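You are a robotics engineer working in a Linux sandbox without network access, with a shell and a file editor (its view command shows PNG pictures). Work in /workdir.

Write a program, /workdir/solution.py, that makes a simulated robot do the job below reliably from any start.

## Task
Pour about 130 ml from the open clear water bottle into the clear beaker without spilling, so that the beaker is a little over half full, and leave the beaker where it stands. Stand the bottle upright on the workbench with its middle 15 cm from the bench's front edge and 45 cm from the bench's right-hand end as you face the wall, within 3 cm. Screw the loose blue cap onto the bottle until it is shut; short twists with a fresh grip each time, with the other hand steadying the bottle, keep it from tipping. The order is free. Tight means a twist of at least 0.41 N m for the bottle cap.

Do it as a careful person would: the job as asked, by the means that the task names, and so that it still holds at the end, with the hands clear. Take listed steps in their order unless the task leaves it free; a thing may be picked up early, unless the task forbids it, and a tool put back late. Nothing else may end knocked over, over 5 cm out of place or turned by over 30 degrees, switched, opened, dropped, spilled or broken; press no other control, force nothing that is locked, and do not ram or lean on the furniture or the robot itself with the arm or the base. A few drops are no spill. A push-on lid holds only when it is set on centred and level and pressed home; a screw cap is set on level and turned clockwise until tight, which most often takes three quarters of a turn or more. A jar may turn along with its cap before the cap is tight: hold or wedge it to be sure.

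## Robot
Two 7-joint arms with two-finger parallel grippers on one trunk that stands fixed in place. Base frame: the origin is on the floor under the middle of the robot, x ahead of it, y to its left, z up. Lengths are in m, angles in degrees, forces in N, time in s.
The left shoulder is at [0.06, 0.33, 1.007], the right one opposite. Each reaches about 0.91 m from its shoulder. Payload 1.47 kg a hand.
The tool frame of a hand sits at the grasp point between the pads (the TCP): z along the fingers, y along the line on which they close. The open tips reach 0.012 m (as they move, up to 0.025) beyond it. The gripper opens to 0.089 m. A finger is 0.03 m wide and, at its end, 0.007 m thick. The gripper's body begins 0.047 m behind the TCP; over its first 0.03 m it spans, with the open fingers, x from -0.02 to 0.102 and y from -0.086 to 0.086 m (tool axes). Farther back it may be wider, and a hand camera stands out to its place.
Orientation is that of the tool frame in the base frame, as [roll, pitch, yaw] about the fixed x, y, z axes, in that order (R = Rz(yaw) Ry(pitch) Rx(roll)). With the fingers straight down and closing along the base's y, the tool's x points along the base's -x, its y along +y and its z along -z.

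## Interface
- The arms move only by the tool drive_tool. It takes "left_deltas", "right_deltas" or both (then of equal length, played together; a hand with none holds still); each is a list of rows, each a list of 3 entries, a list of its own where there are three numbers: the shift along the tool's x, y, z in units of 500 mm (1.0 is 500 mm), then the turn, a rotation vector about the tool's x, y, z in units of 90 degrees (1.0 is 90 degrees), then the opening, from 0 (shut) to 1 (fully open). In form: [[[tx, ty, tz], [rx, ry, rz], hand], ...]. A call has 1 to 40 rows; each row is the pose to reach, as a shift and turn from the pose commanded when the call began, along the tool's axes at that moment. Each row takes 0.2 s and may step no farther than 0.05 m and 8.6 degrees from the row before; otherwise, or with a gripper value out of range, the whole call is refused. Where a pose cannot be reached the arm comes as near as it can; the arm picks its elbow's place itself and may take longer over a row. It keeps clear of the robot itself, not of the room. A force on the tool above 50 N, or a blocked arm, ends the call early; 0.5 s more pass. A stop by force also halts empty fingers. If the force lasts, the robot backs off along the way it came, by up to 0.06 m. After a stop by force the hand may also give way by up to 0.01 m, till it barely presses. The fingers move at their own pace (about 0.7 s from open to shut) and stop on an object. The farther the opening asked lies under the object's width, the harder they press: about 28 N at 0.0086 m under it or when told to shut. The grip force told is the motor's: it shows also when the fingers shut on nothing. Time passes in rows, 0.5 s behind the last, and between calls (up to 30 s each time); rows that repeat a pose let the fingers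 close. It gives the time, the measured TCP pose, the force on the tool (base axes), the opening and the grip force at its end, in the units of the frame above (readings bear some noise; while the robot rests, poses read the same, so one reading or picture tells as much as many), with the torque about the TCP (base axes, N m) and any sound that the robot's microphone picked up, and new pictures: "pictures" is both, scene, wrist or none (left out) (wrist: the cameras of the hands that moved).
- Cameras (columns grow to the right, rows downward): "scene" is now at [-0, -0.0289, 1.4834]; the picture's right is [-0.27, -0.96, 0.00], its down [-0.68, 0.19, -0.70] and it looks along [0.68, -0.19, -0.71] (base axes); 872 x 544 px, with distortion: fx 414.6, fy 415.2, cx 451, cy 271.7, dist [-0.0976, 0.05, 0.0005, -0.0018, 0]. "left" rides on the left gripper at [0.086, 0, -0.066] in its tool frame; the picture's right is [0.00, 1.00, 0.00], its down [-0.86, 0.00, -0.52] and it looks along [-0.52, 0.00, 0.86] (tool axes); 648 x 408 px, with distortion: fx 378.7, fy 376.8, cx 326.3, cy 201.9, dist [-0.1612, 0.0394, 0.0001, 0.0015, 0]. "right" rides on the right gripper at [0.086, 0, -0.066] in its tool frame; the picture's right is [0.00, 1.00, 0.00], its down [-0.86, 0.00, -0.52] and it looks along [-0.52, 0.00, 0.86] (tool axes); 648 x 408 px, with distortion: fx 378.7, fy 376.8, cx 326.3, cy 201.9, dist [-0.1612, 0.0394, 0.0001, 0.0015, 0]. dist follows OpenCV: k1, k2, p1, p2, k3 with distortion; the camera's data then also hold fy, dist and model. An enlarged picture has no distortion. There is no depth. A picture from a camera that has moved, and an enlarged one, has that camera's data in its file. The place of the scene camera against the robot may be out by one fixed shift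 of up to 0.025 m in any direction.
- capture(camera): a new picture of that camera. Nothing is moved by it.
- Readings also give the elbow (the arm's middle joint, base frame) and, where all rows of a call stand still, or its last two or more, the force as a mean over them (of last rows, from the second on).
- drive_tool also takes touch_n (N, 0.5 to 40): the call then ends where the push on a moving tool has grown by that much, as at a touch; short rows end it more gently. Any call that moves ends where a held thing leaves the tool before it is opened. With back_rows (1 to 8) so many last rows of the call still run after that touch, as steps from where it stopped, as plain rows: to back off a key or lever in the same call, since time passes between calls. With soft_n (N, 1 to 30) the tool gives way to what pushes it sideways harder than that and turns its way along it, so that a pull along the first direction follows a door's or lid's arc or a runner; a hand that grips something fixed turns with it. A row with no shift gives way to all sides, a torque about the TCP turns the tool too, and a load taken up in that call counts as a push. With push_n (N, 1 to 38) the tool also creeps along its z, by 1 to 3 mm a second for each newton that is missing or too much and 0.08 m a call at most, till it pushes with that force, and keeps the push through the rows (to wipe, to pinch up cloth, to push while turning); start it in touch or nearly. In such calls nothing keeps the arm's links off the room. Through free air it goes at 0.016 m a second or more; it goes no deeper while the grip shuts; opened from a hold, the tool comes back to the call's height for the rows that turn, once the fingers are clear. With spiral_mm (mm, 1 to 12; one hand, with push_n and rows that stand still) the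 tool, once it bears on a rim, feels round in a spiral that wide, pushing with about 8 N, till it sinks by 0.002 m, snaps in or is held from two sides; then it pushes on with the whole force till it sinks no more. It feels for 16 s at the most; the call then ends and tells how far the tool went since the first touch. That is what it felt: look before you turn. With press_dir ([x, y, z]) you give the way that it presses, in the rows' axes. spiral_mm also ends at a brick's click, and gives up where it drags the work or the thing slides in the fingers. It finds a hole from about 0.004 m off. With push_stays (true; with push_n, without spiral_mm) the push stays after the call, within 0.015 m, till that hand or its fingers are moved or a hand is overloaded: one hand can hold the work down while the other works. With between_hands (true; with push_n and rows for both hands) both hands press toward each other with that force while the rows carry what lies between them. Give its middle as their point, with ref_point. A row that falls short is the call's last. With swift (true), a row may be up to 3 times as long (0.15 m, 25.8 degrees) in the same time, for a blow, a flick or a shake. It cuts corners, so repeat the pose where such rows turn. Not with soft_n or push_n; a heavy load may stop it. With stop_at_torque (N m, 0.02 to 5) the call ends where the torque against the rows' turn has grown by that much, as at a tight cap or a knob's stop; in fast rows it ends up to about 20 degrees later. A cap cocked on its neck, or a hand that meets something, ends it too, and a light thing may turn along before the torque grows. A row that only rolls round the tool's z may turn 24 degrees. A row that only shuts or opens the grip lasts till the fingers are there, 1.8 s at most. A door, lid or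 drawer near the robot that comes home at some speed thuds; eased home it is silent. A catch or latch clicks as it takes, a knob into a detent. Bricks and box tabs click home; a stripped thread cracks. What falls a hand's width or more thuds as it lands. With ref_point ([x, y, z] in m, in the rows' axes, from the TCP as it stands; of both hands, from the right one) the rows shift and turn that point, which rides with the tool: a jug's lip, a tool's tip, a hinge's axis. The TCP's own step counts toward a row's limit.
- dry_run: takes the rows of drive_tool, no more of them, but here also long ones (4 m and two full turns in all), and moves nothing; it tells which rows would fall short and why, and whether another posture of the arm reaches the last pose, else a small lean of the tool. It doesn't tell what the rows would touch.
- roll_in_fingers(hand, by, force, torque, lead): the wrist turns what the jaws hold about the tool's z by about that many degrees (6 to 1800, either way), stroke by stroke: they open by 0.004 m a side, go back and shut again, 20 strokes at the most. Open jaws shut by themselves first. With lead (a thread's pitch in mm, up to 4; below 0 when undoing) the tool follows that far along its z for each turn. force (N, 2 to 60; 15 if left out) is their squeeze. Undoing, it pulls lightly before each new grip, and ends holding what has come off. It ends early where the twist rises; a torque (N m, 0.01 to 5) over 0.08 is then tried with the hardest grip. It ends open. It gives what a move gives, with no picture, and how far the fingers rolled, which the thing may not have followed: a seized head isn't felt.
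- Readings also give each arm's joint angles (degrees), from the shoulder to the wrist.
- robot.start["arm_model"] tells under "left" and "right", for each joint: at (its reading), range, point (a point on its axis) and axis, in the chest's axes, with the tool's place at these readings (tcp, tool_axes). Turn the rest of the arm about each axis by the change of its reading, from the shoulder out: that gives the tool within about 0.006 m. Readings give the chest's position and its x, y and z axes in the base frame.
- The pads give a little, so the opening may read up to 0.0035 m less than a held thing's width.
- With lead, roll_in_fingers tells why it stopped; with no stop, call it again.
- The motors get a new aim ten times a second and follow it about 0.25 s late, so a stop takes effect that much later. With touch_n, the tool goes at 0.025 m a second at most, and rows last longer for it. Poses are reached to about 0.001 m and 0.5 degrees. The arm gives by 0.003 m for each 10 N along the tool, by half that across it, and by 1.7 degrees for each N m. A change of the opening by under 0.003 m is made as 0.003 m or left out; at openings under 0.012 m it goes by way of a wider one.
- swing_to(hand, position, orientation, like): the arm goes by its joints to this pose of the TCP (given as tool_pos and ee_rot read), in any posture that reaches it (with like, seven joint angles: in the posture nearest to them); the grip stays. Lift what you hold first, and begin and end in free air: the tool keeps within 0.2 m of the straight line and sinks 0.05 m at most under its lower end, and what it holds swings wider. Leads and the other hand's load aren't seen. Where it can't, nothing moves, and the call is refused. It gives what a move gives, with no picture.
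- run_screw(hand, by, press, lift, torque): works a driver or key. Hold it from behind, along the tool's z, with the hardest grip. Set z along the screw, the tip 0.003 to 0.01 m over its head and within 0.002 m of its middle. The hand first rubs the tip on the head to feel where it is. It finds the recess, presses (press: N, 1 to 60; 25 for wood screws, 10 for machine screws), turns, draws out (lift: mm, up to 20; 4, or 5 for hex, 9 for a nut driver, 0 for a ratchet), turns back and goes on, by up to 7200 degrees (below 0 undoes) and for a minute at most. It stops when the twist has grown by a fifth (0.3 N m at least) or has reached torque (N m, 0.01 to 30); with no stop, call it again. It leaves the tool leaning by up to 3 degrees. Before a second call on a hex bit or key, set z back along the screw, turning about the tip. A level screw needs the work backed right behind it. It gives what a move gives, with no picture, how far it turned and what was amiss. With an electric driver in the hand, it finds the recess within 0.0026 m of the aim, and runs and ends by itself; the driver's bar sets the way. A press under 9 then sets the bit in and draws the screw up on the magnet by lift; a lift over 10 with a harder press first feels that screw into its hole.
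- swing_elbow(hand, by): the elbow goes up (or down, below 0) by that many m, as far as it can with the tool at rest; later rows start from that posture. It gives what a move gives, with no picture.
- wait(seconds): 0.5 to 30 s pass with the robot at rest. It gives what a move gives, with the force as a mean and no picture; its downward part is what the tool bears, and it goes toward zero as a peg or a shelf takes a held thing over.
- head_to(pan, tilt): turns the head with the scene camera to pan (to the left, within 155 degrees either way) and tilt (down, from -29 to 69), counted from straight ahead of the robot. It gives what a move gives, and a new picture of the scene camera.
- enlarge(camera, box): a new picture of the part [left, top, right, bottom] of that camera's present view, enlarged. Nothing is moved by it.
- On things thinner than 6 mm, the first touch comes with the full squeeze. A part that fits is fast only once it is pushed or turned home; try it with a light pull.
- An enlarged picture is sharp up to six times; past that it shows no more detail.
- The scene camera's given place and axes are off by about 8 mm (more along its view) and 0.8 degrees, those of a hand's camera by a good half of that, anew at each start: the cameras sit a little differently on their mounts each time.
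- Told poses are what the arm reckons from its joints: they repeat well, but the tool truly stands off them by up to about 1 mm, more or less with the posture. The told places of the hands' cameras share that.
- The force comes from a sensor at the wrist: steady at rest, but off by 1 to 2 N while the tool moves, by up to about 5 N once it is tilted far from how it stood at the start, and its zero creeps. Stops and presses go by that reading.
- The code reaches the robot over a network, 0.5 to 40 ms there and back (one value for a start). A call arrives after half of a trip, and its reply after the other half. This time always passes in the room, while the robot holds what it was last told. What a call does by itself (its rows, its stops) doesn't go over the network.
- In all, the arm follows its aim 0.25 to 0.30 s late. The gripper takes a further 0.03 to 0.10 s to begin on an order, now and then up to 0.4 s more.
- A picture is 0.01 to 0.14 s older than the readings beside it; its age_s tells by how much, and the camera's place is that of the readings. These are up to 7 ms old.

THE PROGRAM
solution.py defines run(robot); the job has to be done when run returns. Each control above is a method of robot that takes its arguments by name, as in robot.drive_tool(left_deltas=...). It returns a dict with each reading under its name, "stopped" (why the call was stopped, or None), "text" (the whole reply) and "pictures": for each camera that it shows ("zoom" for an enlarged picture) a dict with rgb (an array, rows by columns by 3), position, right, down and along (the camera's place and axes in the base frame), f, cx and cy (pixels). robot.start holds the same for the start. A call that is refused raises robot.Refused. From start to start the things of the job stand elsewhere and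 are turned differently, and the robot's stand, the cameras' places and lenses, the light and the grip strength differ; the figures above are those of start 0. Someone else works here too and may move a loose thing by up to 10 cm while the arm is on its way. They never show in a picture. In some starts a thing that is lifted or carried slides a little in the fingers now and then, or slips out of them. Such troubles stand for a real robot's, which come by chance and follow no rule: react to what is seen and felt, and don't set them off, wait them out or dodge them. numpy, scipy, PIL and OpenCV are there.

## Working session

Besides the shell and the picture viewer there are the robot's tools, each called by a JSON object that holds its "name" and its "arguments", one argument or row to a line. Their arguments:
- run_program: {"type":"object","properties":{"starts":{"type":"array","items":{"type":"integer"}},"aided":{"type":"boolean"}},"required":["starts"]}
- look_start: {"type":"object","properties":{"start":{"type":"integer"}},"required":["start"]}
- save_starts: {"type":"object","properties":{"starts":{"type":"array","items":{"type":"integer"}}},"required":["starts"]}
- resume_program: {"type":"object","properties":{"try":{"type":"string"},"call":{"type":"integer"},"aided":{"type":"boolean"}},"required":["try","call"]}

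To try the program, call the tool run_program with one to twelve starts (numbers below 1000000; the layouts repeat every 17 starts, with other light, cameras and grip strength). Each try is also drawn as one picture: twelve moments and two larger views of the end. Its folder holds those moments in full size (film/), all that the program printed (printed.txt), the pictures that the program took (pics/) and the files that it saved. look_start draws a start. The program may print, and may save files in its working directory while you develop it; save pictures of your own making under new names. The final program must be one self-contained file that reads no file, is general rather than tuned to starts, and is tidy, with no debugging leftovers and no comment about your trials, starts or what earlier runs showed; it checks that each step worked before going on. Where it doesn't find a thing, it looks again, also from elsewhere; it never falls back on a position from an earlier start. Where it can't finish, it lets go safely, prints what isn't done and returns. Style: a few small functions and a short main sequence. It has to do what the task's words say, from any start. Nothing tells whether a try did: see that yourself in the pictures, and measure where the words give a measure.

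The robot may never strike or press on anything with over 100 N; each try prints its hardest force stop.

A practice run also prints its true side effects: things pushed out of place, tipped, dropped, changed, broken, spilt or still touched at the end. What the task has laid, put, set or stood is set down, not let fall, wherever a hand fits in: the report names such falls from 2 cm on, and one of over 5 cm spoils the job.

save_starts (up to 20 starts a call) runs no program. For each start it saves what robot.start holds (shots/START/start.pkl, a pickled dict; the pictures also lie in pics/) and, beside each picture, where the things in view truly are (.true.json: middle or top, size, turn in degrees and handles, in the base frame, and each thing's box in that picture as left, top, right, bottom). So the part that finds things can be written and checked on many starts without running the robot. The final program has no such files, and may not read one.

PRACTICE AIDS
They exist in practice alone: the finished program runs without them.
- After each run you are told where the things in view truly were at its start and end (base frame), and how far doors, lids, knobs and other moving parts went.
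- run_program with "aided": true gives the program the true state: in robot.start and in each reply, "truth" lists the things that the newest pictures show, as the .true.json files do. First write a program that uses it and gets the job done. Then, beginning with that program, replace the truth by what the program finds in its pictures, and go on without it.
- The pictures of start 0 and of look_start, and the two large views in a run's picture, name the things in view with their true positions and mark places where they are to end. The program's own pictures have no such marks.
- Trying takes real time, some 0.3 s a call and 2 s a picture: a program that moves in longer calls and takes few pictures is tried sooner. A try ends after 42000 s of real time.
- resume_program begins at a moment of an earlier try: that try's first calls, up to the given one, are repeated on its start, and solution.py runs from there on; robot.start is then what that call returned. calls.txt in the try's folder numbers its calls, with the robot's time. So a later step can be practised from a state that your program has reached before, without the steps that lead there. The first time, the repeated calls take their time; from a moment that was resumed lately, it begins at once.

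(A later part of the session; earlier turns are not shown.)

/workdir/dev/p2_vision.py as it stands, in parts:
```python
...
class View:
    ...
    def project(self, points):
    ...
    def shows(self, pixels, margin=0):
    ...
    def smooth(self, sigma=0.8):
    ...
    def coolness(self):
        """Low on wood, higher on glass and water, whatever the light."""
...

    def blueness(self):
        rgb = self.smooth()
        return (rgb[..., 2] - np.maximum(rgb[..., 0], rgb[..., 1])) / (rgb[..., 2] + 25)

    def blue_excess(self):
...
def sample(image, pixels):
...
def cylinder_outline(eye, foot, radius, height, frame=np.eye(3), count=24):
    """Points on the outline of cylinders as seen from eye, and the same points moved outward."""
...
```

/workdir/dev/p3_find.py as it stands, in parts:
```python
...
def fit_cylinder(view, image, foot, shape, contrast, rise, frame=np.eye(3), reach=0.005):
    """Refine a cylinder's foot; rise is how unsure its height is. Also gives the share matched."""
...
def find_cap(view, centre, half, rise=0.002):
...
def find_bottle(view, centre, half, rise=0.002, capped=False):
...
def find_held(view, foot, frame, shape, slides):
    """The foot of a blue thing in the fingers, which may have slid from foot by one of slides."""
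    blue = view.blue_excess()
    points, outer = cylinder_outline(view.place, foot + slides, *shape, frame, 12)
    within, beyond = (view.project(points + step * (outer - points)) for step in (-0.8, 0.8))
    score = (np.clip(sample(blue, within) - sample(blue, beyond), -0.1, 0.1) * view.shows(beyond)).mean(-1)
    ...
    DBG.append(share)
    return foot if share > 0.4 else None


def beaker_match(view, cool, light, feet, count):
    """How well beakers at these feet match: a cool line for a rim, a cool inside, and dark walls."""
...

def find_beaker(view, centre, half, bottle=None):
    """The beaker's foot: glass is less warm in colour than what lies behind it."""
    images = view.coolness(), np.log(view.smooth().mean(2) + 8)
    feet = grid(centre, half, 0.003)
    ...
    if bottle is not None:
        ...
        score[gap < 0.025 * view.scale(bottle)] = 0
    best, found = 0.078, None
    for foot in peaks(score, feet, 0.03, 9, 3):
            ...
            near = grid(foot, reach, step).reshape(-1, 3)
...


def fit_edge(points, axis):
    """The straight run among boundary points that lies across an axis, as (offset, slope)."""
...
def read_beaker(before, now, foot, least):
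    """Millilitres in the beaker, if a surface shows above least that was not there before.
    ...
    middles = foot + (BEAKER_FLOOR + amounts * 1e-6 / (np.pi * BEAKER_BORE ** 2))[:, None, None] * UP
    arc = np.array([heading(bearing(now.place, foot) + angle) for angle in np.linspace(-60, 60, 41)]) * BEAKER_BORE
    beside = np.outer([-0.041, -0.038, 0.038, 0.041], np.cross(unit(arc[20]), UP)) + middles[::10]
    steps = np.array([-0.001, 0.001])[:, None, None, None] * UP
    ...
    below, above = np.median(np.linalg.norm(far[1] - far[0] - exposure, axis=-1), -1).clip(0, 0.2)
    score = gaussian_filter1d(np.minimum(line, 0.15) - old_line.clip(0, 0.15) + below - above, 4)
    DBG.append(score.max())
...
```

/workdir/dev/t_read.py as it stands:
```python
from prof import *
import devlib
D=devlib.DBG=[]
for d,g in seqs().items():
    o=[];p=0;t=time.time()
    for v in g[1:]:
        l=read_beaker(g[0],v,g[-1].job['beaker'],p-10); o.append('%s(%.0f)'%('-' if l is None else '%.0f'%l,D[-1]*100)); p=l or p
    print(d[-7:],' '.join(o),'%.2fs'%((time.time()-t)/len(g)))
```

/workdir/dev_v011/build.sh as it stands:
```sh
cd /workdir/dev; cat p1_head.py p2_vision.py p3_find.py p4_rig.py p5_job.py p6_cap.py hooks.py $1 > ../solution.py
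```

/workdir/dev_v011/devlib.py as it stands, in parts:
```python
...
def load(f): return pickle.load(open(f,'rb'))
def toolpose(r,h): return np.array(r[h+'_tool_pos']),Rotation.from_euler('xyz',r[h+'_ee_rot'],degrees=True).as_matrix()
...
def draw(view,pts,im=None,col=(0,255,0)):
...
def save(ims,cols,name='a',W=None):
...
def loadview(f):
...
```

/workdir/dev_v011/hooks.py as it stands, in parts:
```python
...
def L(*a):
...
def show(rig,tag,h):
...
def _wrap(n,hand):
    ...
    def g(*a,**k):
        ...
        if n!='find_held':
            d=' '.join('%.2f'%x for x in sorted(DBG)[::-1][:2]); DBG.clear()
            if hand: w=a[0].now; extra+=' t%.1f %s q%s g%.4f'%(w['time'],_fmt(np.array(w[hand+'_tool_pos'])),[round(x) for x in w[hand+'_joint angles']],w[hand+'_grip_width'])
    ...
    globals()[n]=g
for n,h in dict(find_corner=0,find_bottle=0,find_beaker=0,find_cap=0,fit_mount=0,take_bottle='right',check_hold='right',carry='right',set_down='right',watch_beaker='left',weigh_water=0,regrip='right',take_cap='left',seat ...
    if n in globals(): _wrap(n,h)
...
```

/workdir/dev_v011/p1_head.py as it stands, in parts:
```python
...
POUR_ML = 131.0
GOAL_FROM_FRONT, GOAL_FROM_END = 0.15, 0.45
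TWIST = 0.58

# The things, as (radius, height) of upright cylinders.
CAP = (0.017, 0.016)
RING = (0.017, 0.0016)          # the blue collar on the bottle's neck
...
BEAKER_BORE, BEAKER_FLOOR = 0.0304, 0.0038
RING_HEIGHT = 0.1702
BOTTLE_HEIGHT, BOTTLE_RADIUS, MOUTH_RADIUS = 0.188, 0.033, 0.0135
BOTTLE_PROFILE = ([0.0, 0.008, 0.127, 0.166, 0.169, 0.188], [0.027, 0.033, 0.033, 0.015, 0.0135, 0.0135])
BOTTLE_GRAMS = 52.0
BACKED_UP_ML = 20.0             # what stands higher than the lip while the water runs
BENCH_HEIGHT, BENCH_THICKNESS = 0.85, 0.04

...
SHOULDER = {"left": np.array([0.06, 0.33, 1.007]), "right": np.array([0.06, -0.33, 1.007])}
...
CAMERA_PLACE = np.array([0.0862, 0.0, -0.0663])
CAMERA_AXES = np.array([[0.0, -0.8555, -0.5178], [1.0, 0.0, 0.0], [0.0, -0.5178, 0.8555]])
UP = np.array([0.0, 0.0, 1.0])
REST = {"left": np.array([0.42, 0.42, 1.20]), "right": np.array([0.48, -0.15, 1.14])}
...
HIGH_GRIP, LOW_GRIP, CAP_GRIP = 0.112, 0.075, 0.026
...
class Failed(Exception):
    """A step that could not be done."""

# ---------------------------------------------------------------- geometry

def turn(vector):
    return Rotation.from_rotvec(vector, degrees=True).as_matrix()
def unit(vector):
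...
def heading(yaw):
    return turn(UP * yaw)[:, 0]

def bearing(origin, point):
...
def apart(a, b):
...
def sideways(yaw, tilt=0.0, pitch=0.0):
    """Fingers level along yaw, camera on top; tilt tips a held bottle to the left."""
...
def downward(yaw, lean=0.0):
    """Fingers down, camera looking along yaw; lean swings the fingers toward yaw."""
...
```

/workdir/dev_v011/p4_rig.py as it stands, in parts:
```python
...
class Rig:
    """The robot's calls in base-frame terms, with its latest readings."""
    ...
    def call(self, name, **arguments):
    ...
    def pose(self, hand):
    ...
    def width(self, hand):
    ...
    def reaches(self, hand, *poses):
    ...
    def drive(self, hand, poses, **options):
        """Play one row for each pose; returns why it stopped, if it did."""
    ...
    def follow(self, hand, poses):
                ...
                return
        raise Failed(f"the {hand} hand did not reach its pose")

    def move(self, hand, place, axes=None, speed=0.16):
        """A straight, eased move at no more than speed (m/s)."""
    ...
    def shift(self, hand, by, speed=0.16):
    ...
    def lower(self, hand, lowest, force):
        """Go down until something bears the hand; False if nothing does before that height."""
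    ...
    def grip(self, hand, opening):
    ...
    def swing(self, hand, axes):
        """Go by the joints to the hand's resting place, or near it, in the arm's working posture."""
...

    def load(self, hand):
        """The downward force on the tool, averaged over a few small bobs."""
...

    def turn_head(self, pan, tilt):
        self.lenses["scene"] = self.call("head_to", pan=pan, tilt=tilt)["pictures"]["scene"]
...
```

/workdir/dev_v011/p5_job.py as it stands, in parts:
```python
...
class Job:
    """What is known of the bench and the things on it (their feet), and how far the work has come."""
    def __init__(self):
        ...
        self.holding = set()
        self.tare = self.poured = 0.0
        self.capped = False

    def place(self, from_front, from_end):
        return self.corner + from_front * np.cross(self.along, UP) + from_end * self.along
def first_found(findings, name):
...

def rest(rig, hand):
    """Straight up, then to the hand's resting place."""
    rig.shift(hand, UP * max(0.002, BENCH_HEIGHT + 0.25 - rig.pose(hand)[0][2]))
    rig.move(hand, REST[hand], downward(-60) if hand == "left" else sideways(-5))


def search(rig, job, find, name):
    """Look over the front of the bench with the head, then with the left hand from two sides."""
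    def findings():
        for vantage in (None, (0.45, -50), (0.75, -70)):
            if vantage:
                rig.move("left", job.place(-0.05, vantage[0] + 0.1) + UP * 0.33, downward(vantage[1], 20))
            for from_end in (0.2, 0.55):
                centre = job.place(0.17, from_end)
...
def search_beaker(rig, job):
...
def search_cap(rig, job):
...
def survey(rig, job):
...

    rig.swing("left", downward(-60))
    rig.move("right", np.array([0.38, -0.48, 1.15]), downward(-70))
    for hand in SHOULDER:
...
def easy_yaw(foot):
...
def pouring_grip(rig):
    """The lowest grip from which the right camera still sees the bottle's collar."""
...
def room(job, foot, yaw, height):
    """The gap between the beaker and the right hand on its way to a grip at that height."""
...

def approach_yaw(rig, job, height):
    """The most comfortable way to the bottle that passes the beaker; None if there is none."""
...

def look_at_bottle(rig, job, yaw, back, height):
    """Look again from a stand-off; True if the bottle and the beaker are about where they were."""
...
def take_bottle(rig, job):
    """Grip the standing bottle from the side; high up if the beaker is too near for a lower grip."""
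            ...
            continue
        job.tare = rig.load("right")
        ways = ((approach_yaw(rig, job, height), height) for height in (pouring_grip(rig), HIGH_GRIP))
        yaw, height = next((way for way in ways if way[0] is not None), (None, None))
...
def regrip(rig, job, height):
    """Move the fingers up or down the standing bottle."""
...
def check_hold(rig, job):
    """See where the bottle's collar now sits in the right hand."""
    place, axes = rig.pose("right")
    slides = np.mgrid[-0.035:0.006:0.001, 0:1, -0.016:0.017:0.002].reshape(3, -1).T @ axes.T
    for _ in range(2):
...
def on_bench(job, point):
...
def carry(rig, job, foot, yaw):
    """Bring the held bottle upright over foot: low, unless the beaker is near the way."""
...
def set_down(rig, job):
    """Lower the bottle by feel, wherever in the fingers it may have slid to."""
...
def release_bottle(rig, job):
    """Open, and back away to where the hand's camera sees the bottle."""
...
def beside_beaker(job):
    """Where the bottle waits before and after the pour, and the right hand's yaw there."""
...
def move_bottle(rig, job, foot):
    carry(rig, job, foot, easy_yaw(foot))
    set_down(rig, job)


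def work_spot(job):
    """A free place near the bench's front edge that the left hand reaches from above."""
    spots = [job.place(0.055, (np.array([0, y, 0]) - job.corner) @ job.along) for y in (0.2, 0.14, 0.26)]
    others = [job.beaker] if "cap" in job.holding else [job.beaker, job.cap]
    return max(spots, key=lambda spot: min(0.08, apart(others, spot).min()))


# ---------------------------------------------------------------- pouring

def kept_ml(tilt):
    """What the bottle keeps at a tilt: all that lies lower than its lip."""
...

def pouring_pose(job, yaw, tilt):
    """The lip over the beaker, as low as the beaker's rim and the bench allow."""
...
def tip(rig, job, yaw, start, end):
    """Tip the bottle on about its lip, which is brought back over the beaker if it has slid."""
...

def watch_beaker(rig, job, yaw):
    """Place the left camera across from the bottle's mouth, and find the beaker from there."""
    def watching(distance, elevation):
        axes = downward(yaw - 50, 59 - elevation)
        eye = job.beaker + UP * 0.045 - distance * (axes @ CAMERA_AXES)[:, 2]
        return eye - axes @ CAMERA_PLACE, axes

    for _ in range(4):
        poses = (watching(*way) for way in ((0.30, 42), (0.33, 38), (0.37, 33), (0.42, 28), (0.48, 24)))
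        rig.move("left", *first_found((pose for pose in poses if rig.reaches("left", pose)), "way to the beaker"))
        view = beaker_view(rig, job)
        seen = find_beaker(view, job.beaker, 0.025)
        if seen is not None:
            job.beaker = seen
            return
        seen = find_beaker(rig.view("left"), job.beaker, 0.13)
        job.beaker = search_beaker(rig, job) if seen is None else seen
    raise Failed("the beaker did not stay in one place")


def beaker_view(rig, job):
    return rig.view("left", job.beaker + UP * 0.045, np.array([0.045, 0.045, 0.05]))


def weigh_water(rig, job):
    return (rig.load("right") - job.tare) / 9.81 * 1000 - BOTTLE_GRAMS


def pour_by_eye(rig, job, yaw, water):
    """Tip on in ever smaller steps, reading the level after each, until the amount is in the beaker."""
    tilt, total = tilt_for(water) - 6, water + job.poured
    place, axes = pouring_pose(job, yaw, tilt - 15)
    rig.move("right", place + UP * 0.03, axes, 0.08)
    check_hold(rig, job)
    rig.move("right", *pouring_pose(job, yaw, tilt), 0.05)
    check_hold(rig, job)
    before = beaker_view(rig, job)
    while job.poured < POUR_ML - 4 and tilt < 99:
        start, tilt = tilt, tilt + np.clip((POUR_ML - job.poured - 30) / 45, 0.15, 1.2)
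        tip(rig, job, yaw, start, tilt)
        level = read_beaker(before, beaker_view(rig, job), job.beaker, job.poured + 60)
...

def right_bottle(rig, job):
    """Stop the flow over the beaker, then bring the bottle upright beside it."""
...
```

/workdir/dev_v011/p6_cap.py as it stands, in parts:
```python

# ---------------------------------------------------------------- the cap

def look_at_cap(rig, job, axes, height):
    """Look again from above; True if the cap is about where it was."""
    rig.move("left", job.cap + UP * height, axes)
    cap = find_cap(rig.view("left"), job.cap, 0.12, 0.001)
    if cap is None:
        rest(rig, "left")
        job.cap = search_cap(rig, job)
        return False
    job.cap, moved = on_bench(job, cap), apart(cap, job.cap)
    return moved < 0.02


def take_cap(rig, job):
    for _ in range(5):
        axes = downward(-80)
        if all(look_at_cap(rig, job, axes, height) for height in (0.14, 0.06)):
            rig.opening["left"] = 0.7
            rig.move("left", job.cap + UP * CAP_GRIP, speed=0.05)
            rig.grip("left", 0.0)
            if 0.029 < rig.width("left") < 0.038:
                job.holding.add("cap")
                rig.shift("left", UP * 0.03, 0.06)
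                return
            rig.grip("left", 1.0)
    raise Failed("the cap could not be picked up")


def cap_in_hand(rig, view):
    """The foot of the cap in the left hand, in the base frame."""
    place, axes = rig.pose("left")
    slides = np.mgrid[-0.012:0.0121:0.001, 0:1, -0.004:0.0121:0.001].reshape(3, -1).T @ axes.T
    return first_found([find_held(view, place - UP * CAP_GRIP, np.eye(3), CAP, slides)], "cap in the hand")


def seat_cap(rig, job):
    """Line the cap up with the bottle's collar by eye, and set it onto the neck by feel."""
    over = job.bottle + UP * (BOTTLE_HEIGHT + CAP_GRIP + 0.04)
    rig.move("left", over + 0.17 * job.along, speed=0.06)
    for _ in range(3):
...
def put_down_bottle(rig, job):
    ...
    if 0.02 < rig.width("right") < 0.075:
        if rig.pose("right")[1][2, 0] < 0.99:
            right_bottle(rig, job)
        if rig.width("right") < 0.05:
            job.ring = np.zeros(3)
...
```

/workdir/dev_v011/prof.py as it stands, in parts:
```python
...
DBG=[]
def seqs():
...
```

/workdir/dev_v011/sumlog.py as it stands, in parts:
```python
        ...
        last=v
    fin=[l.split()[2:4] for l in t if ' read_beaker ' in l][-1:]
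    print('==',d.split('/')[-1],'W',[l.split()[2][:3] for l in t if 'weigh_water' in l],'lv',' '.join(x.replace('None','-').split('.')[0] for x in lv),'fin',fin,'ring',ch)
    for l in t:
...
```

```bash
cd /workdir/dev; python3 - <<'EOF'
s=open('p3_find.py').read()
i=s.index('    score = gaussian_filter1d(np.minimum(line')
s=s[:i]+'''    edges = gaussian_filter1d([np.minimum(line, 0.15) - old_line.clip(0, 0.15), below - above], 3)
    close = np.abs(amounts - amounts[maximum_filter(edges, (1, 25)).sum(0).argmax()]) < 12
    found, strengths = amounts[close][edges[:, close].argmax(1)], edges[:, close].max(1).clip(0)
    DBG.append(strengths.sum()); DBG.extend(found)
    return np.average(found, weights=strengths) if strengths.sum() > 0.08 else None
'''
s=s.replace('''    arc = np.array([heading(bearing(now.place, foot) + angle) for angle in np.linspace(-60, 60, 41)]) * BEAKER_BORE
''','''    arc = (BEAKER_BORE + 0.0007) * heading(bearing(now.place, foot) + np.linspace(-60, 60, 41))
''')
open('p3_find.py','w').write(s)
s=open('p1_head.py').read()
s=s.replace('''    return turn(UP * yaw)[:, 0]''','''    return np.stack([np.cos(np.radians(yaw)), np.sin(np.radians(yaw)), np.zeros_like(yaw)], -1)''')
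open('p1_head.py','w').write(s)
s=open('t_read.py').read()
s=s.replace("'%s(%.0f)'%('-' if l is None else '%.0f'%l,D[-1]*100)","'%s(%.0f%s)'%('-' if l is None else '%.0f'%l,D[-3]*100,'' if l is None else ',%+.0f'%(D[-1]-D[-2]))")
open('t_read.py','w').write(s)
EOF
python3 t_read.py
```

```text
start17 -(1) -(1) -(1) -(4) 28(11,-7) 38(21,-4) 50(29,-5) 69(23,-3) 84(31,+0) 99(31,-2) 109(29,+2) 112(30,+5) 119(29,+0) 123(28,+3) 126(27,+1) 128(23,+14) 137(26,-0) 140(28,+2) 0.03s
start18 -(1) -(1) -(1) -(1) -(1) -(1) -(1) -(1) -(1) -(1) -(1) -(4) -(2) 19(20,-16) 22(15,-15) 32(20,+3) 43(25,-10) 60(30,-1) 79(29,-5) 92(29,-8) 102(24,-4) 111(27,-6) 132(30,-2) 148(31,-2) 163(33,-6) 177(32,-2) 187(33,-3) 198(32,-4) 0.03s
start20 -(2) -(2) 46(19,+6) 49(15,+8) 55(27,+2) 63(28,+7) 74(26,+4) 88(27,+6) 100(28,+9) 106(30,+9) 112(28,+8) 116(29,+9) 119(29,+8) 121(29,+10) 124(30,+11) 126(25,+5) 0.03s
start21 -(1) -(1) -(1) -(1) -(4) 22(17,-11) 26(31,+4) 40(19,-6) 56(30,-2) 69(23,-4) 91(24,+3) 103(27,+0) 113(24,+0) 120(25,+4) 124(19,+4) 129(26,+2) 134(23,+4) 134(23,+0) 137(23,+2) 142(24,+2) 145(23,+4) 147(24,+6) 148(15,+0) 155(22,+12) 156(27,+3) 156(27,+2) 160(30,+4) 162(28,+4) 0.03s
start22 -(1) -(1) -(1) -(1) -(2) 19(17,-10) 30(21,-3) 46(22,-2) 65(28,+1) 81(27,+0) 97(31,+4) 107(30,+4) 110(29,+10) 118(29,+4) 125(30,+4) 127(29,+4) 0.03s
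start24 -(1) -(1) -(0) -(1) -(8) 36(21,-7) 44(25,-4) 61(21,-14) 82(26,-0) 95(31,+3) 108(31,+4) 114(32,+0) 120(30,+4) 126(31,+5) 128(29,+2) 0.03s
start25 63(24,-10) 131(25,-3) 0.03s
start25 69(24,-0) 121(28,+10) 137(18,+8) 0.02s
```

```bash
cd /workdir/dev; sed -i 's/strengths.sum() > 0.08/strengths.sum() > 0.1/' p3_find.py; cat > t_hold.py <<'EOF'
from devlib import *
import devlib
D=devlib.DBG=[]
def held(v,ring,shape,mode):
    place,axes=toolpose(v.r,'right')
    slides = np.mgrid[-0.05:0.006:0.001, 0:1, -0.016:0.017:0.002].reshape(3, -1).T @ axes.T
    blue=v.blue_excess(); foot=place+axes@ring; frame=axes[:,[1,2,0]]
    points, outer = cylinder_outline(v.place, foot + slides, *shape, frame, 12)
    within, beyond = (v.project(points + step * (outer - points)) for step in (-0.8, 0.8))
    score = (np.clip(sample(blue, within) - sample(blue, beyond), -0.1, 0.1) * v.shows(beyond)).mean(-1)
    foot=foot+slides[score.argmax()]
    for k in range(mode+1):
        if k:
            up=unit(foot-place-axes[:,1]*((foot-place)@axes[:,1])); frame=np.c_[axes[:,1],np.cross(up,axes[:,1]),up]
        foot, share = fit_cylinder(v, blue, foot, shape, 0.03, 0.01, frame, 0.0015)
    return axes.T@(foot-place),share,foot,frame
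ims=[]
for f in ['011_start17/010','011_start17/011','011_start17/020','011_start18/011','011_start18/040','011_start20/020','011_start20/022','011_start20/030','011_start21/030','011_start22/020','011_start24/020','011_start24/030']:
    g=sorted(glob.glob('/workdir/runs/'+f+'*check_hold.pkl'))
    if not g: g=sorted(glob.glob('/workdir/runs/'+f[:-3]+'%03d'%(int(f[-3:])+1)+'*check_hold.pkl'))
    v=loadview(g[0]); o=[]
    for shape,mode in ((RING,0),(RING,1),((.017,.0025),1)):
        r,sh,foot,frame=held(v,v.job['ring'],shape,mode); o.append('%s %.2f'%(np.round(r*1e3,1),sh))
    print(f,*o,sep=' | ')
    im=draw(v,cylinder_outline(v.place,foot,*shape,frame)[0]); c=v.project(foot).astype(int); y=max(0,c[1]-70); ims.append(im[y:y+140,c[0]-130:c[0]+130])
save(ims,4)
EOF
python3 t_hold.py
```

```text
011_start17/010 | [75.6 -1.   2.1] 0.71 | [75.1 -1.2  2.5] 0.56 | [74.5 -1.1  3.7] 0.48
011_start17/011 | [62.9 -1.  -4.3] 0.37 | [63.7 -0.9 -4.1] 0.92 | [62.8 -1.1 -2.9] 0.75
011_start17/020 | [75.1 -1.   2.5] 0.67 | [74.8 -1.   1.9] 0.40 | [74.  -1.2  3.9] 0.50
011_start18/011 | [82.2  0.2  3.1] 0.69 | [81.5  0.2  3.7] 0.54 | [81.1  0.3  4.3] 0.56
011_start18/040 | [82.1  0.1  2.9] 0.69 | [81.6  0.3  3. ] 0.46 | [81.2  0.1  4.2] 0.54
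011_start20/020 | [64.9 -0.4 -5.7] 0.54 | [65.7 -0.4 -5. ] 0.71 | [65.6 -0.4 -4.9] 0.54
011_start20/022 | [ 58.1  -0.4 -12.3] 0.38 | [ 60.9  -0.3 -12.4] 0.58 | [ 60.9  -0.3 -12.3] 0.54
011_start20/030 | [65.  -0.4 -6.5] 0.46 | [66.  -0.5 -6. ] 0.62 | [65.9 -0.5 -5.9] 0.54
011_start21/030 | [78.6  1.2  3.3] 0.67 | [77.8  1.6  4.2] 0.54 | [77.4  1.4  5.6] 0.56
011_start22/020 | [79.5  0.9  4.5] 0.67 | [78.5  1.1  5.8] 0.48 | [78.4  1.1  5.9] 0.54
011_start24/020 | [64.5 -0.1 -4.2] 0.56 | [65.1 -0.1 -3.8] 0.67 | [65.  -0.1 -3.7] 0.54
011_start24/030 | [64.5 -0.1 -4.2] 0.56 | [65.1 -0.1 -3.8] 0.63 | [64.9 -0.1 -3.6] 0.52
```

View /workdir/view/a.png

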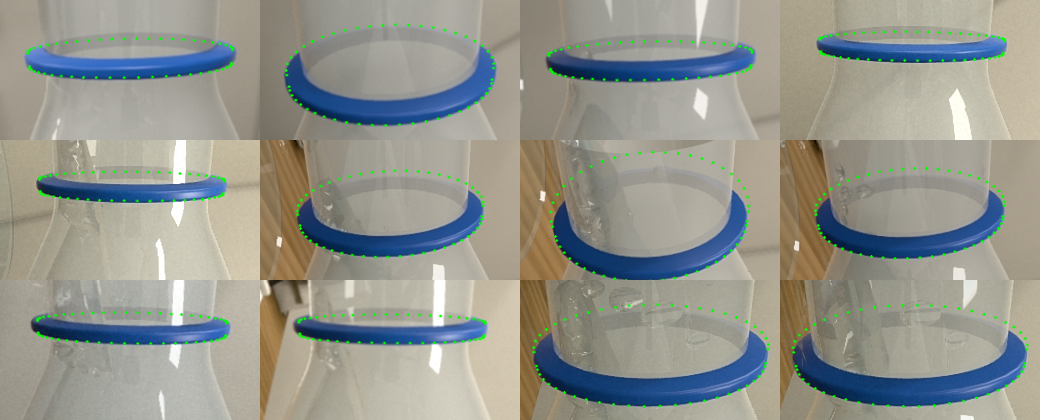

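```bash
cd /workdir/dev; python3 - <<'EOF'
def sub(f,a,b,n=1):
    s=open(f).read(); assert s.count(a)>=1,(f,a); s=s.replace(a,b) if n==0 else s.replace(a,b,n); open(f,'w').write(s)
def between(f,a,b,new):
    s=open(f).read(); i=s.index(a); j=s.index(b,i) if b else len(s); open(f,'w').write(s[:i]+new+s[j:])
# head
sub('p1_head.py','''BOTTLE_HEIGHT, BOTTLE_RADIUS, MOUTH_RADIUS = 0.188, 0.033, 0.0135
''','''BOTTLE_HEIGHT = 0.188
''')
sub('p1_head.py','''BOTTLE_GRAMS = 52.0
BACKED_UP_ML = 20.0             # what stands higher than the lip while the water runs
''','''FIRST_TILT, DRY_TILT = 71.0, 90.0       # water begins to run somewhere between these
ML_PER_DEGREE = 18.5
''')
sub('p1_head.py','''

# ---------------------------------------------------------------- geometry''','''

class OutOfReach(Failed):
    """A hand came only near the pose that it was sent to."""


# ---------------------------------------------------------------- geometry''')
# vision
sub('p2_vision.py','''    def blueness(self):''','''    def lightness(self):
        return np.log(self.smooth().mean(2) + 8)

    def blueness(self):''')
sub('p3_find.py','view.coolness(), np.log(view.smooth().mean(2) + 8)','view.coolness(), view.lightness()')
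sub('p3_find.py','share > 0.4 else','share > 0.25 else')
sub('p3_find.py','''def fit_edge(''','''def beaker_stands(view, foot):
    match = beaker_match(view, view.coolness(), view.lightness(), foot, 24)
    DBG.append(match)
    return match > 0.045


def fit_edge(''')
# rig
sub('p4_rig.py','raise Failed(f"the {hand} hand did not reach its pose")','raise OutOfReach(f"the {hand} hand did not reach its pose")')
between('p4_rig.py','    def load(self','    def turn_head','')
# job
between('p5_job.py','        self.tare = self.poured','    def place(','''        self.poured, self.tilt = 0.0, FIRST_TILT + 2.8      # the latest reading of the level, and the tilt then
        self.last_tilts = []        # the tilts at which, by each reading, the pour will be complete
        self.capped = False
        self.twisted = 0.0

''')
between('p5_job.py','def rest(','def search(','''def rest(rig, hand):
    """Up as far as the arm can, then to the hand's resting place."""
    rise, axes = BENCH_HEIGHT + 0.25 - rig.pose(hand)[0][2], downward(-60) if hand == "left" else sideways(-5)
    if rise > 0.05:
        with suppress(OutOfReach):
            rig.shift(hand, UP * rise)
    try:
        rig.move(hand, REST[hand], axes)
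    except OutOfReach:
        rig.swing(hand, axes)


''')
sub('p5_job.py','''    rig.swing("left", downward(-60))
''','''    rig.head_error = np.zeros(3)
    rig.swing("left", downward(-60))
''')
between('p5_job.py','def approach_yaw(','def look_at_bottle','''def approach_yaw(rig, job, foot, height):
    """The most comfortable way to a bottle at foot that passes the beaker; None if there is none."""
    yaws = easy_yaw(foot) + np.array([0, -6, 6, -12, 12, -18, -24, -30])
    return next((yaw for yaw in yaws if room(job, foot, yaw, height) > 0.012
                 and rig.reaches("right", (foot + UP * height, sideways(yaw)))), None)


''')
sub('p5_job.py','''        job.tare = rig.load("right")
''','')
sub('p5_job.py','approach_yaw(rig, job, height), height)','approach_yaw(rig, job, job.bottle, height), height)')
sub('p5_job.py','np.mgrid[-0.035:0.006:0.001, 0:1, -0.016:0.017:0.002]','np.mgrid[-0.05:0.006:0.001, 0:1, -0.016:0.017:0.002]')
sub('p5_job.py','''    carry(rig, job, foot, easy_yaw(foot))
    set_down''','''    yaw = approach_yaw(rig, job, foot, LOW_GRIP)
    carry(rig, job, foot, easy_yaw(foot) if yaw is None else yaw)
    set_down''')
between('p5_job.py','def work_spot','def pouring_pose','''def work_spot(job):
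    """A free place near the bench's front edge that the left hand reaches from above."""
    spots = [job.place(0.05, (np.array([0, y, 0]) - job.corner) @ job.along) for y in (0.2, 0.26, 0.14, 0.32)]
    others = [job.beaker] if job.capped or "cap" in job.holding else [job.beaker, job.cap]
    return max(spots, key=lambda spot: min(0.08, apart(others, spot).min()))


# ---------------------------------------------------------------- pouring

''')
between('p5_job.py','def watch_beaker','def right_bottle','''def watch_beaker(rig, job, yaw):
    """Place the left camera across from the bottle's mouth, and find the beaker from there."""
    def watching(distance, elevation):
        axes = downward(yaw - 50, 59 - elevation)
        eye = job.beaker + UP * 0.045 - distance * (axes @ CAMERA_AXES)[:, 2]
        return eye - axes @ CAMERA_PLACE, axes

    for _ in range(4):
        poses = (watching(*way) for way in ((0.30, 42), (0.33, 38), (0.37, 33), (0.42, 28), (0.48, 24), (0.56, 21)))
        rig.move("left", *first_found((pose for pose in poses if left_reaches(rig, *pose)), "way to the beaker"))
        seen = find_beaker(beaker_view(rig, job), job.beaker, 0.025)
        if seen is not None and apart(seen, job.beaker) < 0.02:
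            job.beaker = seen
            return
        seen = find_beaker(rig.view("left"), job.beaker, 0.13)
        job.beaker = search_beaker(rig, job) if seen is None else seen
    raise Failed("the beaker did not stay in one place")


def beaker_view(rig, job):
    return rig.view("left", job.beaker + UP * 0.045, np.array([0.045, 0.045, 0.05]))


def read_level(rig, job, before):
    """The level in the beaker, if it shows; the beaker has to be where it was."""
    view = beaker_view(rig, job)
    if not beaker_stands(view, job.beaker):
        raise Failed("the beaker is no longer at its place")
    return read_beaker(before, view, job.beaker, job.poured - 10)


def pour_by_eye(rig, job, yaw):
    """Tip on in ever smaller steps, reading the level after each, until the amount is in the beaker."""
    tilt = job.tilt - 2.8
    place, axes = pouring_pose(job, yaw, tilt - 15)
    rig.move("right", place + UP * 0.03, axes, 0.08)
    check_hold(rig, job)
    rig.move("right", *pouring_pose(job, yaw, tilt), 0.05)
    check_hold(rig, job)
    before = beaker_view(rig, job)
    while job.poured < POUR_ML - 4 and tilt < (np.median(job.last_tilts) + 0.5 if job.last_tilts else DRY_TILT):
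        step = np.clip(max((POUR_ML - job.poured - 30) / 45, job.tilt - tilt), 0.15, 1.4)
        tip(rig, job, yaw, tilt, tilt + step)
        tilt += step
        level = read_level(rig, job, before)
        if level is not None and level > job.poured + 1.5:
            job.poured, job.tilt = level, tilt
            job.last_tilts.append(tilt + (POUR_ML - level) / ML_PER_DEGREE)
        L('pour tilt %.2f level'%tilt,level,'poured %.1f'%job.poured,'limit',job.last_tilts and np.median(job.last_tilts)+.5)
    right_bottle(rig, job)
    job.poured = read_level(rig, job, before) or job.poured


def pour(rig, job):
    if job.poured >= POUR_ML - 4:
        return
    if "bottle" not in job.holding:
        take_bottle(rig, job)
    if RING_HEIGHT - job.ring[0] > pouring_grip(rig) + 0.008:
        move_bottle(rig, job, work_spot(job))
        regrip(rig, job, pouring_grip(rig))
    foot, yaw = beside_beaker(job)
    carry(rig, job, foot, yaw)
    watch_beaker(rig, job, yaw)
    check_hold(rig, job)
    if RING_HEIGHT - job.ring[0] > HIGH_GRIP + 0.005:
        raise Failed("the bottle slid too far in the fingers to be poured from")
    pour_by_eye(rig, job, yaw)
    rest(rig, "left")
    if job.poured < POUR_ML - 11:
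        raise Failed(f"only about {job.poured:.0f} ml are to be seen in the beaker")


''')
sub('p5_job.py','''def search(rig''','''def left_reaches(rig, place, axes):
    """Whether the left hand gets to a pose, with a little to spare."""
    return rig.reaches("left", (place + 0.01 * unit(place - SHOULDER["left"]), axes))


def search(rig''')
open('p6_cap.py','w').write('''

# ---------------------------------------------------------------- the cap

def look_at_cap(rig, job, axes, back, height):
    """Look again from above; True if the cap is about where it was."""
    rig.move("left", job.cap - back * heading(bearing(SHOULDER["left"], job.cap)) + UP * height, axes)
    cap = find_cap(rig.view("left"), job.cap, 0.12, 0.001)
    if cap is None:
        rest(rig, "left")
        job.cap = search_cap(rig, job)
        return False
    job.cap, moved = on_bench(job, cap), apart(cap, job.cap)
    return moved < 0.02


def take_cap(rig, job):
    """Grip the cap from straight above; one too far off for that is first fetched with the hand leaning."""
    for _ in range(6):
        near = left_reaches(rig, job.cap + UP * 0.055, downward(-80))
        axes = downward(-80) if near else downward(bearing(SHOULDER["left"], job.cap) - 30, 22)
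        if not all(look_at_cap(rig, job, axes, *stand_off) for stand_off in ((0.05, 0.14), (0.0, 0.055))):
            continue
        rig.opening["left"] = 0.7
        rig.move("left", job.cap + UP * (0.008 if near else 0.01) - axes[:, 2] * (CAP_GRIP - 0.008), speed=0.05)
        rig.grip("left", 0.0)
        if 0.029 < rig.width("left") < 0.038:
            job.holding.add("cap")
            rig.shift("left", UP * 0.03, 0.06)
            if near:
                return
            put_down_cap(rig, job)
        else:
            rig.grip("left", 1.0)
        rig.shift("left", UP * 0.03, 0.06)
    raise Failed("the cap could not be picked up")


def waiting_place(job):
    """Where the cap waits for the bottle: to its left, as far onto the bench as the arm allows."""
    spot = work_spot(job) + 0.19 * job.along
    return spot + np.clip(0.6 - apart(spot, SHOULDER["left"]), 0, 0.08) * np.cross(job.along, UP)


def cap_in_hand(rig, view):
    """The foot of the cap in the left hand, in the base frame."""
    place, axes = rig.pose("left")
    slides = np.mgrid[-0.012:0.0121:0.001, 0:1, -0.004:0.0121:0.001].reshape(3, -1).T @ axes.T
    return first_found([find_held(view, place - UP * CAP_GRIP, np.eye(3), CAP, slides)], "cap in the hand")


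def look_at_neck(rig, job):
    """Hover over the bottle with the left hand, and see exactly where its neck is."""
    rig.move("left", job.bottle + UP * (BOTTLE_HEIGHT + CAP_GRIP + 0.04), downward(-120), 0.12)
    view = rig.view("left")
    foot = find_bottle(view, job.bottle, 0.02, 0.001, job.capped)
    job.bottle = on_bench(job, first_found([foot], "bottle's neck"))
    return view


def seat_cap(rig, job):
    """Line the cap up with the bottle's collar by eye, and set it onto the neck by feel."""
    rig.move("left", waiting_place(job) + UP * (BOTTLE_HEIGHT + CAP_GRIP + 0.035), speed=0.06)
    for _ in range(3):
        view = look_at_neck(rig, job)
        hold = rig.pose("left")[0] - cap_in_hand(rig, view)
        mouth = job.bottle + hold + UP * BOTTLE_HEIGHT
        rig.move("left", mouth + UP * 0.006, speed=0.04)
        rig.lower("left", mouth[2] - 0.016, 3)
        L('hold',hold,'bottle',job.bottle,'depth',mouth[2]-rig.pose('left')[0][2]); show(rig,'touch','left')
        if mouth[2] - rig.pose("left")[0][2] < 0.006:
            rig.drive("left", [rig.pose("left")] * 3, push_n=5, spiral_mm=3)
            L('spiral',[l for l in rig.now['text'].split('\\n') if 'first touch' in l],mouth[2]-rig.pose('left')[0][2]); show(rig,'spiral','left')
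        if mouth[2] - rig.pose("left")[0][2] >= 0.006:
            job.holding.discard("cap")
            job.capped, job.twisted = True, 0.0
            return
        rig.shift("left", UP * 0.02, 0.04)
    raise Failed("the cap did not go onto the neck")


def screw_cap(rig, job):
    """Twist the seated cap on, with a fresh grip for each stroke; take it off if it jams or only spins."""
    rig.grip("left", 0.55)
    rig.move("left", job.bottle + UP * (BOTTLE_HEIGHT + 0.018), speed=0.03)
    reply = rig.call("roll_in_fingers", hand="left", by=900, force=15, torque=TWIST, lead=3)
    job.twisted += abs(float(reply["fingers rolled"]))
    L('rolled',reply["fingers rolled"],reply['strokes'],reply['stopped']); show(rig,'rolled','left')
    if "torque" in (reply["stopped"] or "") and job.twisted > LEAST_TURN:
        return
    rig.call("roll_in_fingers", hand="left", by=-450, force=15, torque=2 * TWIST, lead=-3)
    L('undone',rig.now['text'][:300]); show(rig,'undone','left')
    rig.grip("left", 0.0)
    if rig.drive("left", [(rig.pose("left")[0] + UP * rise, rig.pose("left")[1]) for rise in (0.005, 0.01, 0.015, 0.02)],
                 touch_n=4) is None:
        job.capped = False
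        job.holding.add("cap")
    raise Failed("the cap did not run onto its thread")


def cap_bottle(rig, job):
    if "bottle" not in job.holding:
        take_bottle(rig, job)
    if not job.capped:
        if apart(rig.pose("right")[0], job.cap) < 0.17:
            carry(rig, job, *beside_beaker(job))
        take_cap(rig, job)
        rig.move("left", waiting_place(job) + UP * (CAP_GRIP + 0.03), speed=0.12)
    move_bottle(rig, job, work_spot(job))
    regrip(rig, job, LOW_GRIP)
    if job.capped:
        look_at_neck(rig, job)
    else:
        seat_cap(rig, job)
    screw_cap(rig, job)
    rig.grip("left", 1.0)
    rig.shift("left", UP * 0.03, 0.06)
    look_at_neck(rig, job)
    rest(rig, "left")


# ---------------------------------------------------------------- the whole job

def stand_bottle(rig, job):
    goal = job.place(GOAL_FROM_FRONT, GOAL_FROM_END)
    for _ in range(3):
        if "bottle" not in job.holding:
            take_bottle(rig, job)
        move_bottle(rig, job, goal)
        release_bottle(rig, job)
        look_at_bottle(rig, job, bearing([0, 0], rig.pose("right")[1][:, 2]), 0.11, 0.19)
        if apart(job.bottle, goal) < 0.012:
            rest(rig, "right")
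            return
    raise Failed("the bottle does not stand at its place")


def put_down_cap(rig, job):
    """Return a held cap to the bench."""
    if "cap" in job.holding and 0.025 < rig.width("left") < 0.04:
        place, spot = rig.pose("left")[0], waiting_place(job)
        if apart(place, job.bottle) < 0.03:
            rig.shift("left", UP * 0.025, 0.04)
        rig.move("left", spot + UP * (rig.pose("left")[0][2] - spot[2]), speed=0.12)
        rig.move("left", spot + UP * (CAP_GRIP + 0.02), speed=0.1)
        rig.lower("left", spot[2] + CAP_GRIP - 0.004, 4)
        job.cap = spot
        job.holding.discard("cap")
    rig.grip("left", 1.0)


def put_down_bottle(rig, job):
    """Stand a held bottle on the bench, also one that has slipped and hangs by its neck."""
    rig.call("wait", seconds=1)
    if 0.02 < rig.width("right") < 0.075:
        if rig.pose("right")[1][2, 0] < 0.99:
            right_bottle(rig, job)
        if rig.width("right") < 0.05:
            job.ring = np.zeros(3)
        place, axes = rig.pose("right")
        inside = min((place - job.corner) @ side for side in (job.along, np.cross(job.along, UP))) > 0.04
        free = inside and room(job, place, bearing([0, 0], axes[:, 2]), 0.0) > 0.025
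        if not free and apart(place, job.bottle) > 0.015:
            carry(rig, job, work_spot(job), easy_yaw(work_spot(job)))
        set_down(rig, job)
    if rig.opening["right"] < 1:
        release_bottle(rig, job)


def let_go(rig, job):
    """Stop any pouring, put down what the hands hold and bring them to rest."""
    troubles = (Failed, rig.robot.Refused)
    with suppress(*troubles):
        if rig.opening["right"] < 1 and rig.pose("right")[1][2, 0] < 0.99:
            right_bottle(rig, job)
    with suppress(*troubles):
        put_down_cap(rig, job)
        rest(rig, "left")
        if "cap" in job.holding:
            job.holding.discard("cap")
            job.cap = search_cap(rig, job)
    with suppress(*troubles):
        put_down_bottle(rig, job)
        rest(rig, "right")


def attempt(step, rig, job):
    """Do a step, starting afresh when it fails; returns the last trouble if it never works."""
    for _ in range(5):
        try:
            return step(rig, job)
        except (Failed, rig.robot.Refused) as trouble:
            reason = str(trouble)
            L('ATTEMPT FAILED',step.__name__,reason)
            if step is not survey:
                let_go(rig, job)
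    return reason


def run(robot):
    rig, job = Rig(robot), Job()
    steps = [(survey, "finding the things"), (pour, "pouring the water"),
             (cap_bottle, "capping the bottle"), (stand_bottle, "standing the bottle at its place")]
    for done, (step, _) in enumerate(steps):
        reason = attempt(step, rig, job)
        if reason:
            print(f"Stopped, as {reason}. Not done: {', '.join(name for _, name in steps[done:])}.")
            return
    print(f"Done: about {job.poured:.0f} ml poured, the cap tight and the bottle at its place.")
''')
sub('p6_cap.py','''        if rig.pose("right")[1][2, 0] < 0.99:
            right_bottle(rig, job)
        if rig.width''','''        if rig.width''')
sub('p1_head.py','TWIST = 0.58\n','TWIST = 0.58                    # N m\nLEAST_TURN = 150                # a cap that is tight sooner than this sits askew\n')
sub('hooks.py',"weigh_water=0,","beaker_stands=0,")
sub('hooks.py',"d=' '.join('%.2f'%x for x in sorted(DBG)[::-1][:2])","d=' '.join('%.3f'%x for x in (DBG[-3:] if n=='read_beaker' else sorted(DBG)[::-1][:2]))")
EOF
sh build.sh; python3 -m pyflakes ../solution.py 2>/dev/null | head; cat > t_st.py <<'EOF'
from prof import *
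import devlib
D=devlib.DBG=[]
for d,g in seqs().items():
    D.clear(); t=time.time(); [beaker_stands(v,g[-1].job['beaker']) for v in g]; lo=min(D); t=(time.time()-t)/len(g)
    D.clear(); [beaker_stands(g[0],g[-1].job['beaker']+r*heading(a)) for r in (.02,.03,.05) for a in range(0,360,30)]
    print(d,'min %.3f'%lo,'moved max',np.array(D).reshape(3,-1).max(1).round(3)*1000,t)
EOF
python3 t_st.py
```

```text
011_start17 min 0.098 moved max [30. 22. 15.] 0.008198185970908716
011_start18 min 0.062 moved max [43. 29. 20.] 0.007964586389475855
011_start20 min 0.132 moved max [37. 34. 24.] 0.008796481525196749
011_start21 min 0.053 moved max [37. 24. 14.] 0.008361421782394936
011_start22 min 0.131 moved max [34. 38. 14.] 0.008261750726138843
011_start24 min 0.152 moved max [31. 44. 24.] 0.008219599723815918
008_start25 min 0.155 moved max [36. 31. 18.] 0.008047739664713541
009_start25 min 0.155 moved max [28. 24. 11.] 0.008036494255065918
```

```bash
cd /workdir/dev; cat > t_st.py <<'EOF'
from prof import *
import devlib
D=devlib.DBG=[]
for d,g in seqs().items():
    if d[-2:] not in('18','21'): continue
    D.clear(); [beaker_stands(v,g[-1].job['beaker']) for v in g]; print(d,(np.array(D)*1000).round().astype(int).tolist())
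    o=[]
    for v in g[::3]:
        D.clear(); f=find_beaker(v,g[-1].job['beaker'],.025); o.append((round(max(D)*1000),None if f is None else ((f-g[-1].job['beaker'])[:2]*1000).round().tolist()))
    print(o)
EOF
python3 t_st.py
```

```text
011_start18 [78, 82, 75, 79, 79, 77, 78, 79, 80, 79, 74, 77, 71, 69, 69, 67, 71, 69, 67, 65, 66, 62, 63, 62, 66, 68, 68, 69, 67]
[(97, [-1.0, 4.0]), (94, [-0.0, 3.0]), (93, [-0.0, 3.0]), (94, [-1.0, 3.0]), (88, [-1.0, 7.0]), (85, [-1.0, 3.0]), (80, [-1.0, 3.0]), (77, None), (75, None), (79, [-1.0, 2.0])]
011_start21 [79, 80, 78, 79, 81, 75, 71, 70, 70, 69, 67, 62, 62, 61, 57, 53, 55, 58, 56, 55, 54, 55, 60, 55, 58, 61, 61, 61, 60]
[(111, [-2.0, 4.0]), (109, [-2.0, 5.0]), (99, [-2.0, 4.0]), (95, [-2.0, 4.0]), (92, [-2.0, 5.0]), (86, [-3.0, 4.0]), (85, [-1.0, 3.0]), (87, [-2.0, 4.0]), (95, [-2.0, 4.0]), (93, [-2.0, 3.0])]
```

```bash
cd /workdir/dev; cat > ed.py <<'EOF'
def sub(f,a,b,n=1):
    s=open(f).read(); assert s.count(a)>=1,(f,a); s=s.replace(a,b) if n==0 else s.replace(a,b,n); open(f,'w').write(s)
def between(f,a,b,new):
    s=open(f).read(); i=s.index(a); j=s.index(b,i) if b else len(s); open(f,'w').write(s[:i]+new+s[j:])
EOF
python3 - <<'EOF'
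from ed import *
sub('p3_find.py','def find_beaker(view, centre, half, bottle=None):','def find_beaker(view, centre, half, bottle=None, least=0.078):')
sub('p3_find.py','best, found = 0.078, None','best, found = least, None')
sub('p5_job.py','find_beaker(beaker_view(rig, job), job.beaker, 0.025)','find_beaker(beaker_view(rig, job), job.beaker, 0.025, least=0.065)')
between('p5_job.py','def read_level','def pour_by_eye','''def read_level(rig, job, before):
    """The level in the beaker, if it shows; else at least the beaker has to be where it was."""
    view = beaker_view(rig, job)
    level = read_beaker(before, view, job.beaker, job.poured - 10)
    if level is None and not beaker_stands(view, job.beaker):
        raise Failed("the beaker is no longer at its place")
    return level


''')
s=open('sumlog.py').read()
s=s.replace("""'W',[l.split()[2][:3] for l in t if 'weigh_water' in l],""","")
s=s.replace("[l.split()[2:4] for l in t if ' read_beaker ' in l][-1:]","[l.split()[2:6] for l in t if ' read_beaker ' in l][-1:]")
open('sumlog.py','w').write(s)
EOF
sh build.sh; python3 -c "import sys; sys.path.insert(0,'/workdir'); import solution"
```

```text
(no output)
```

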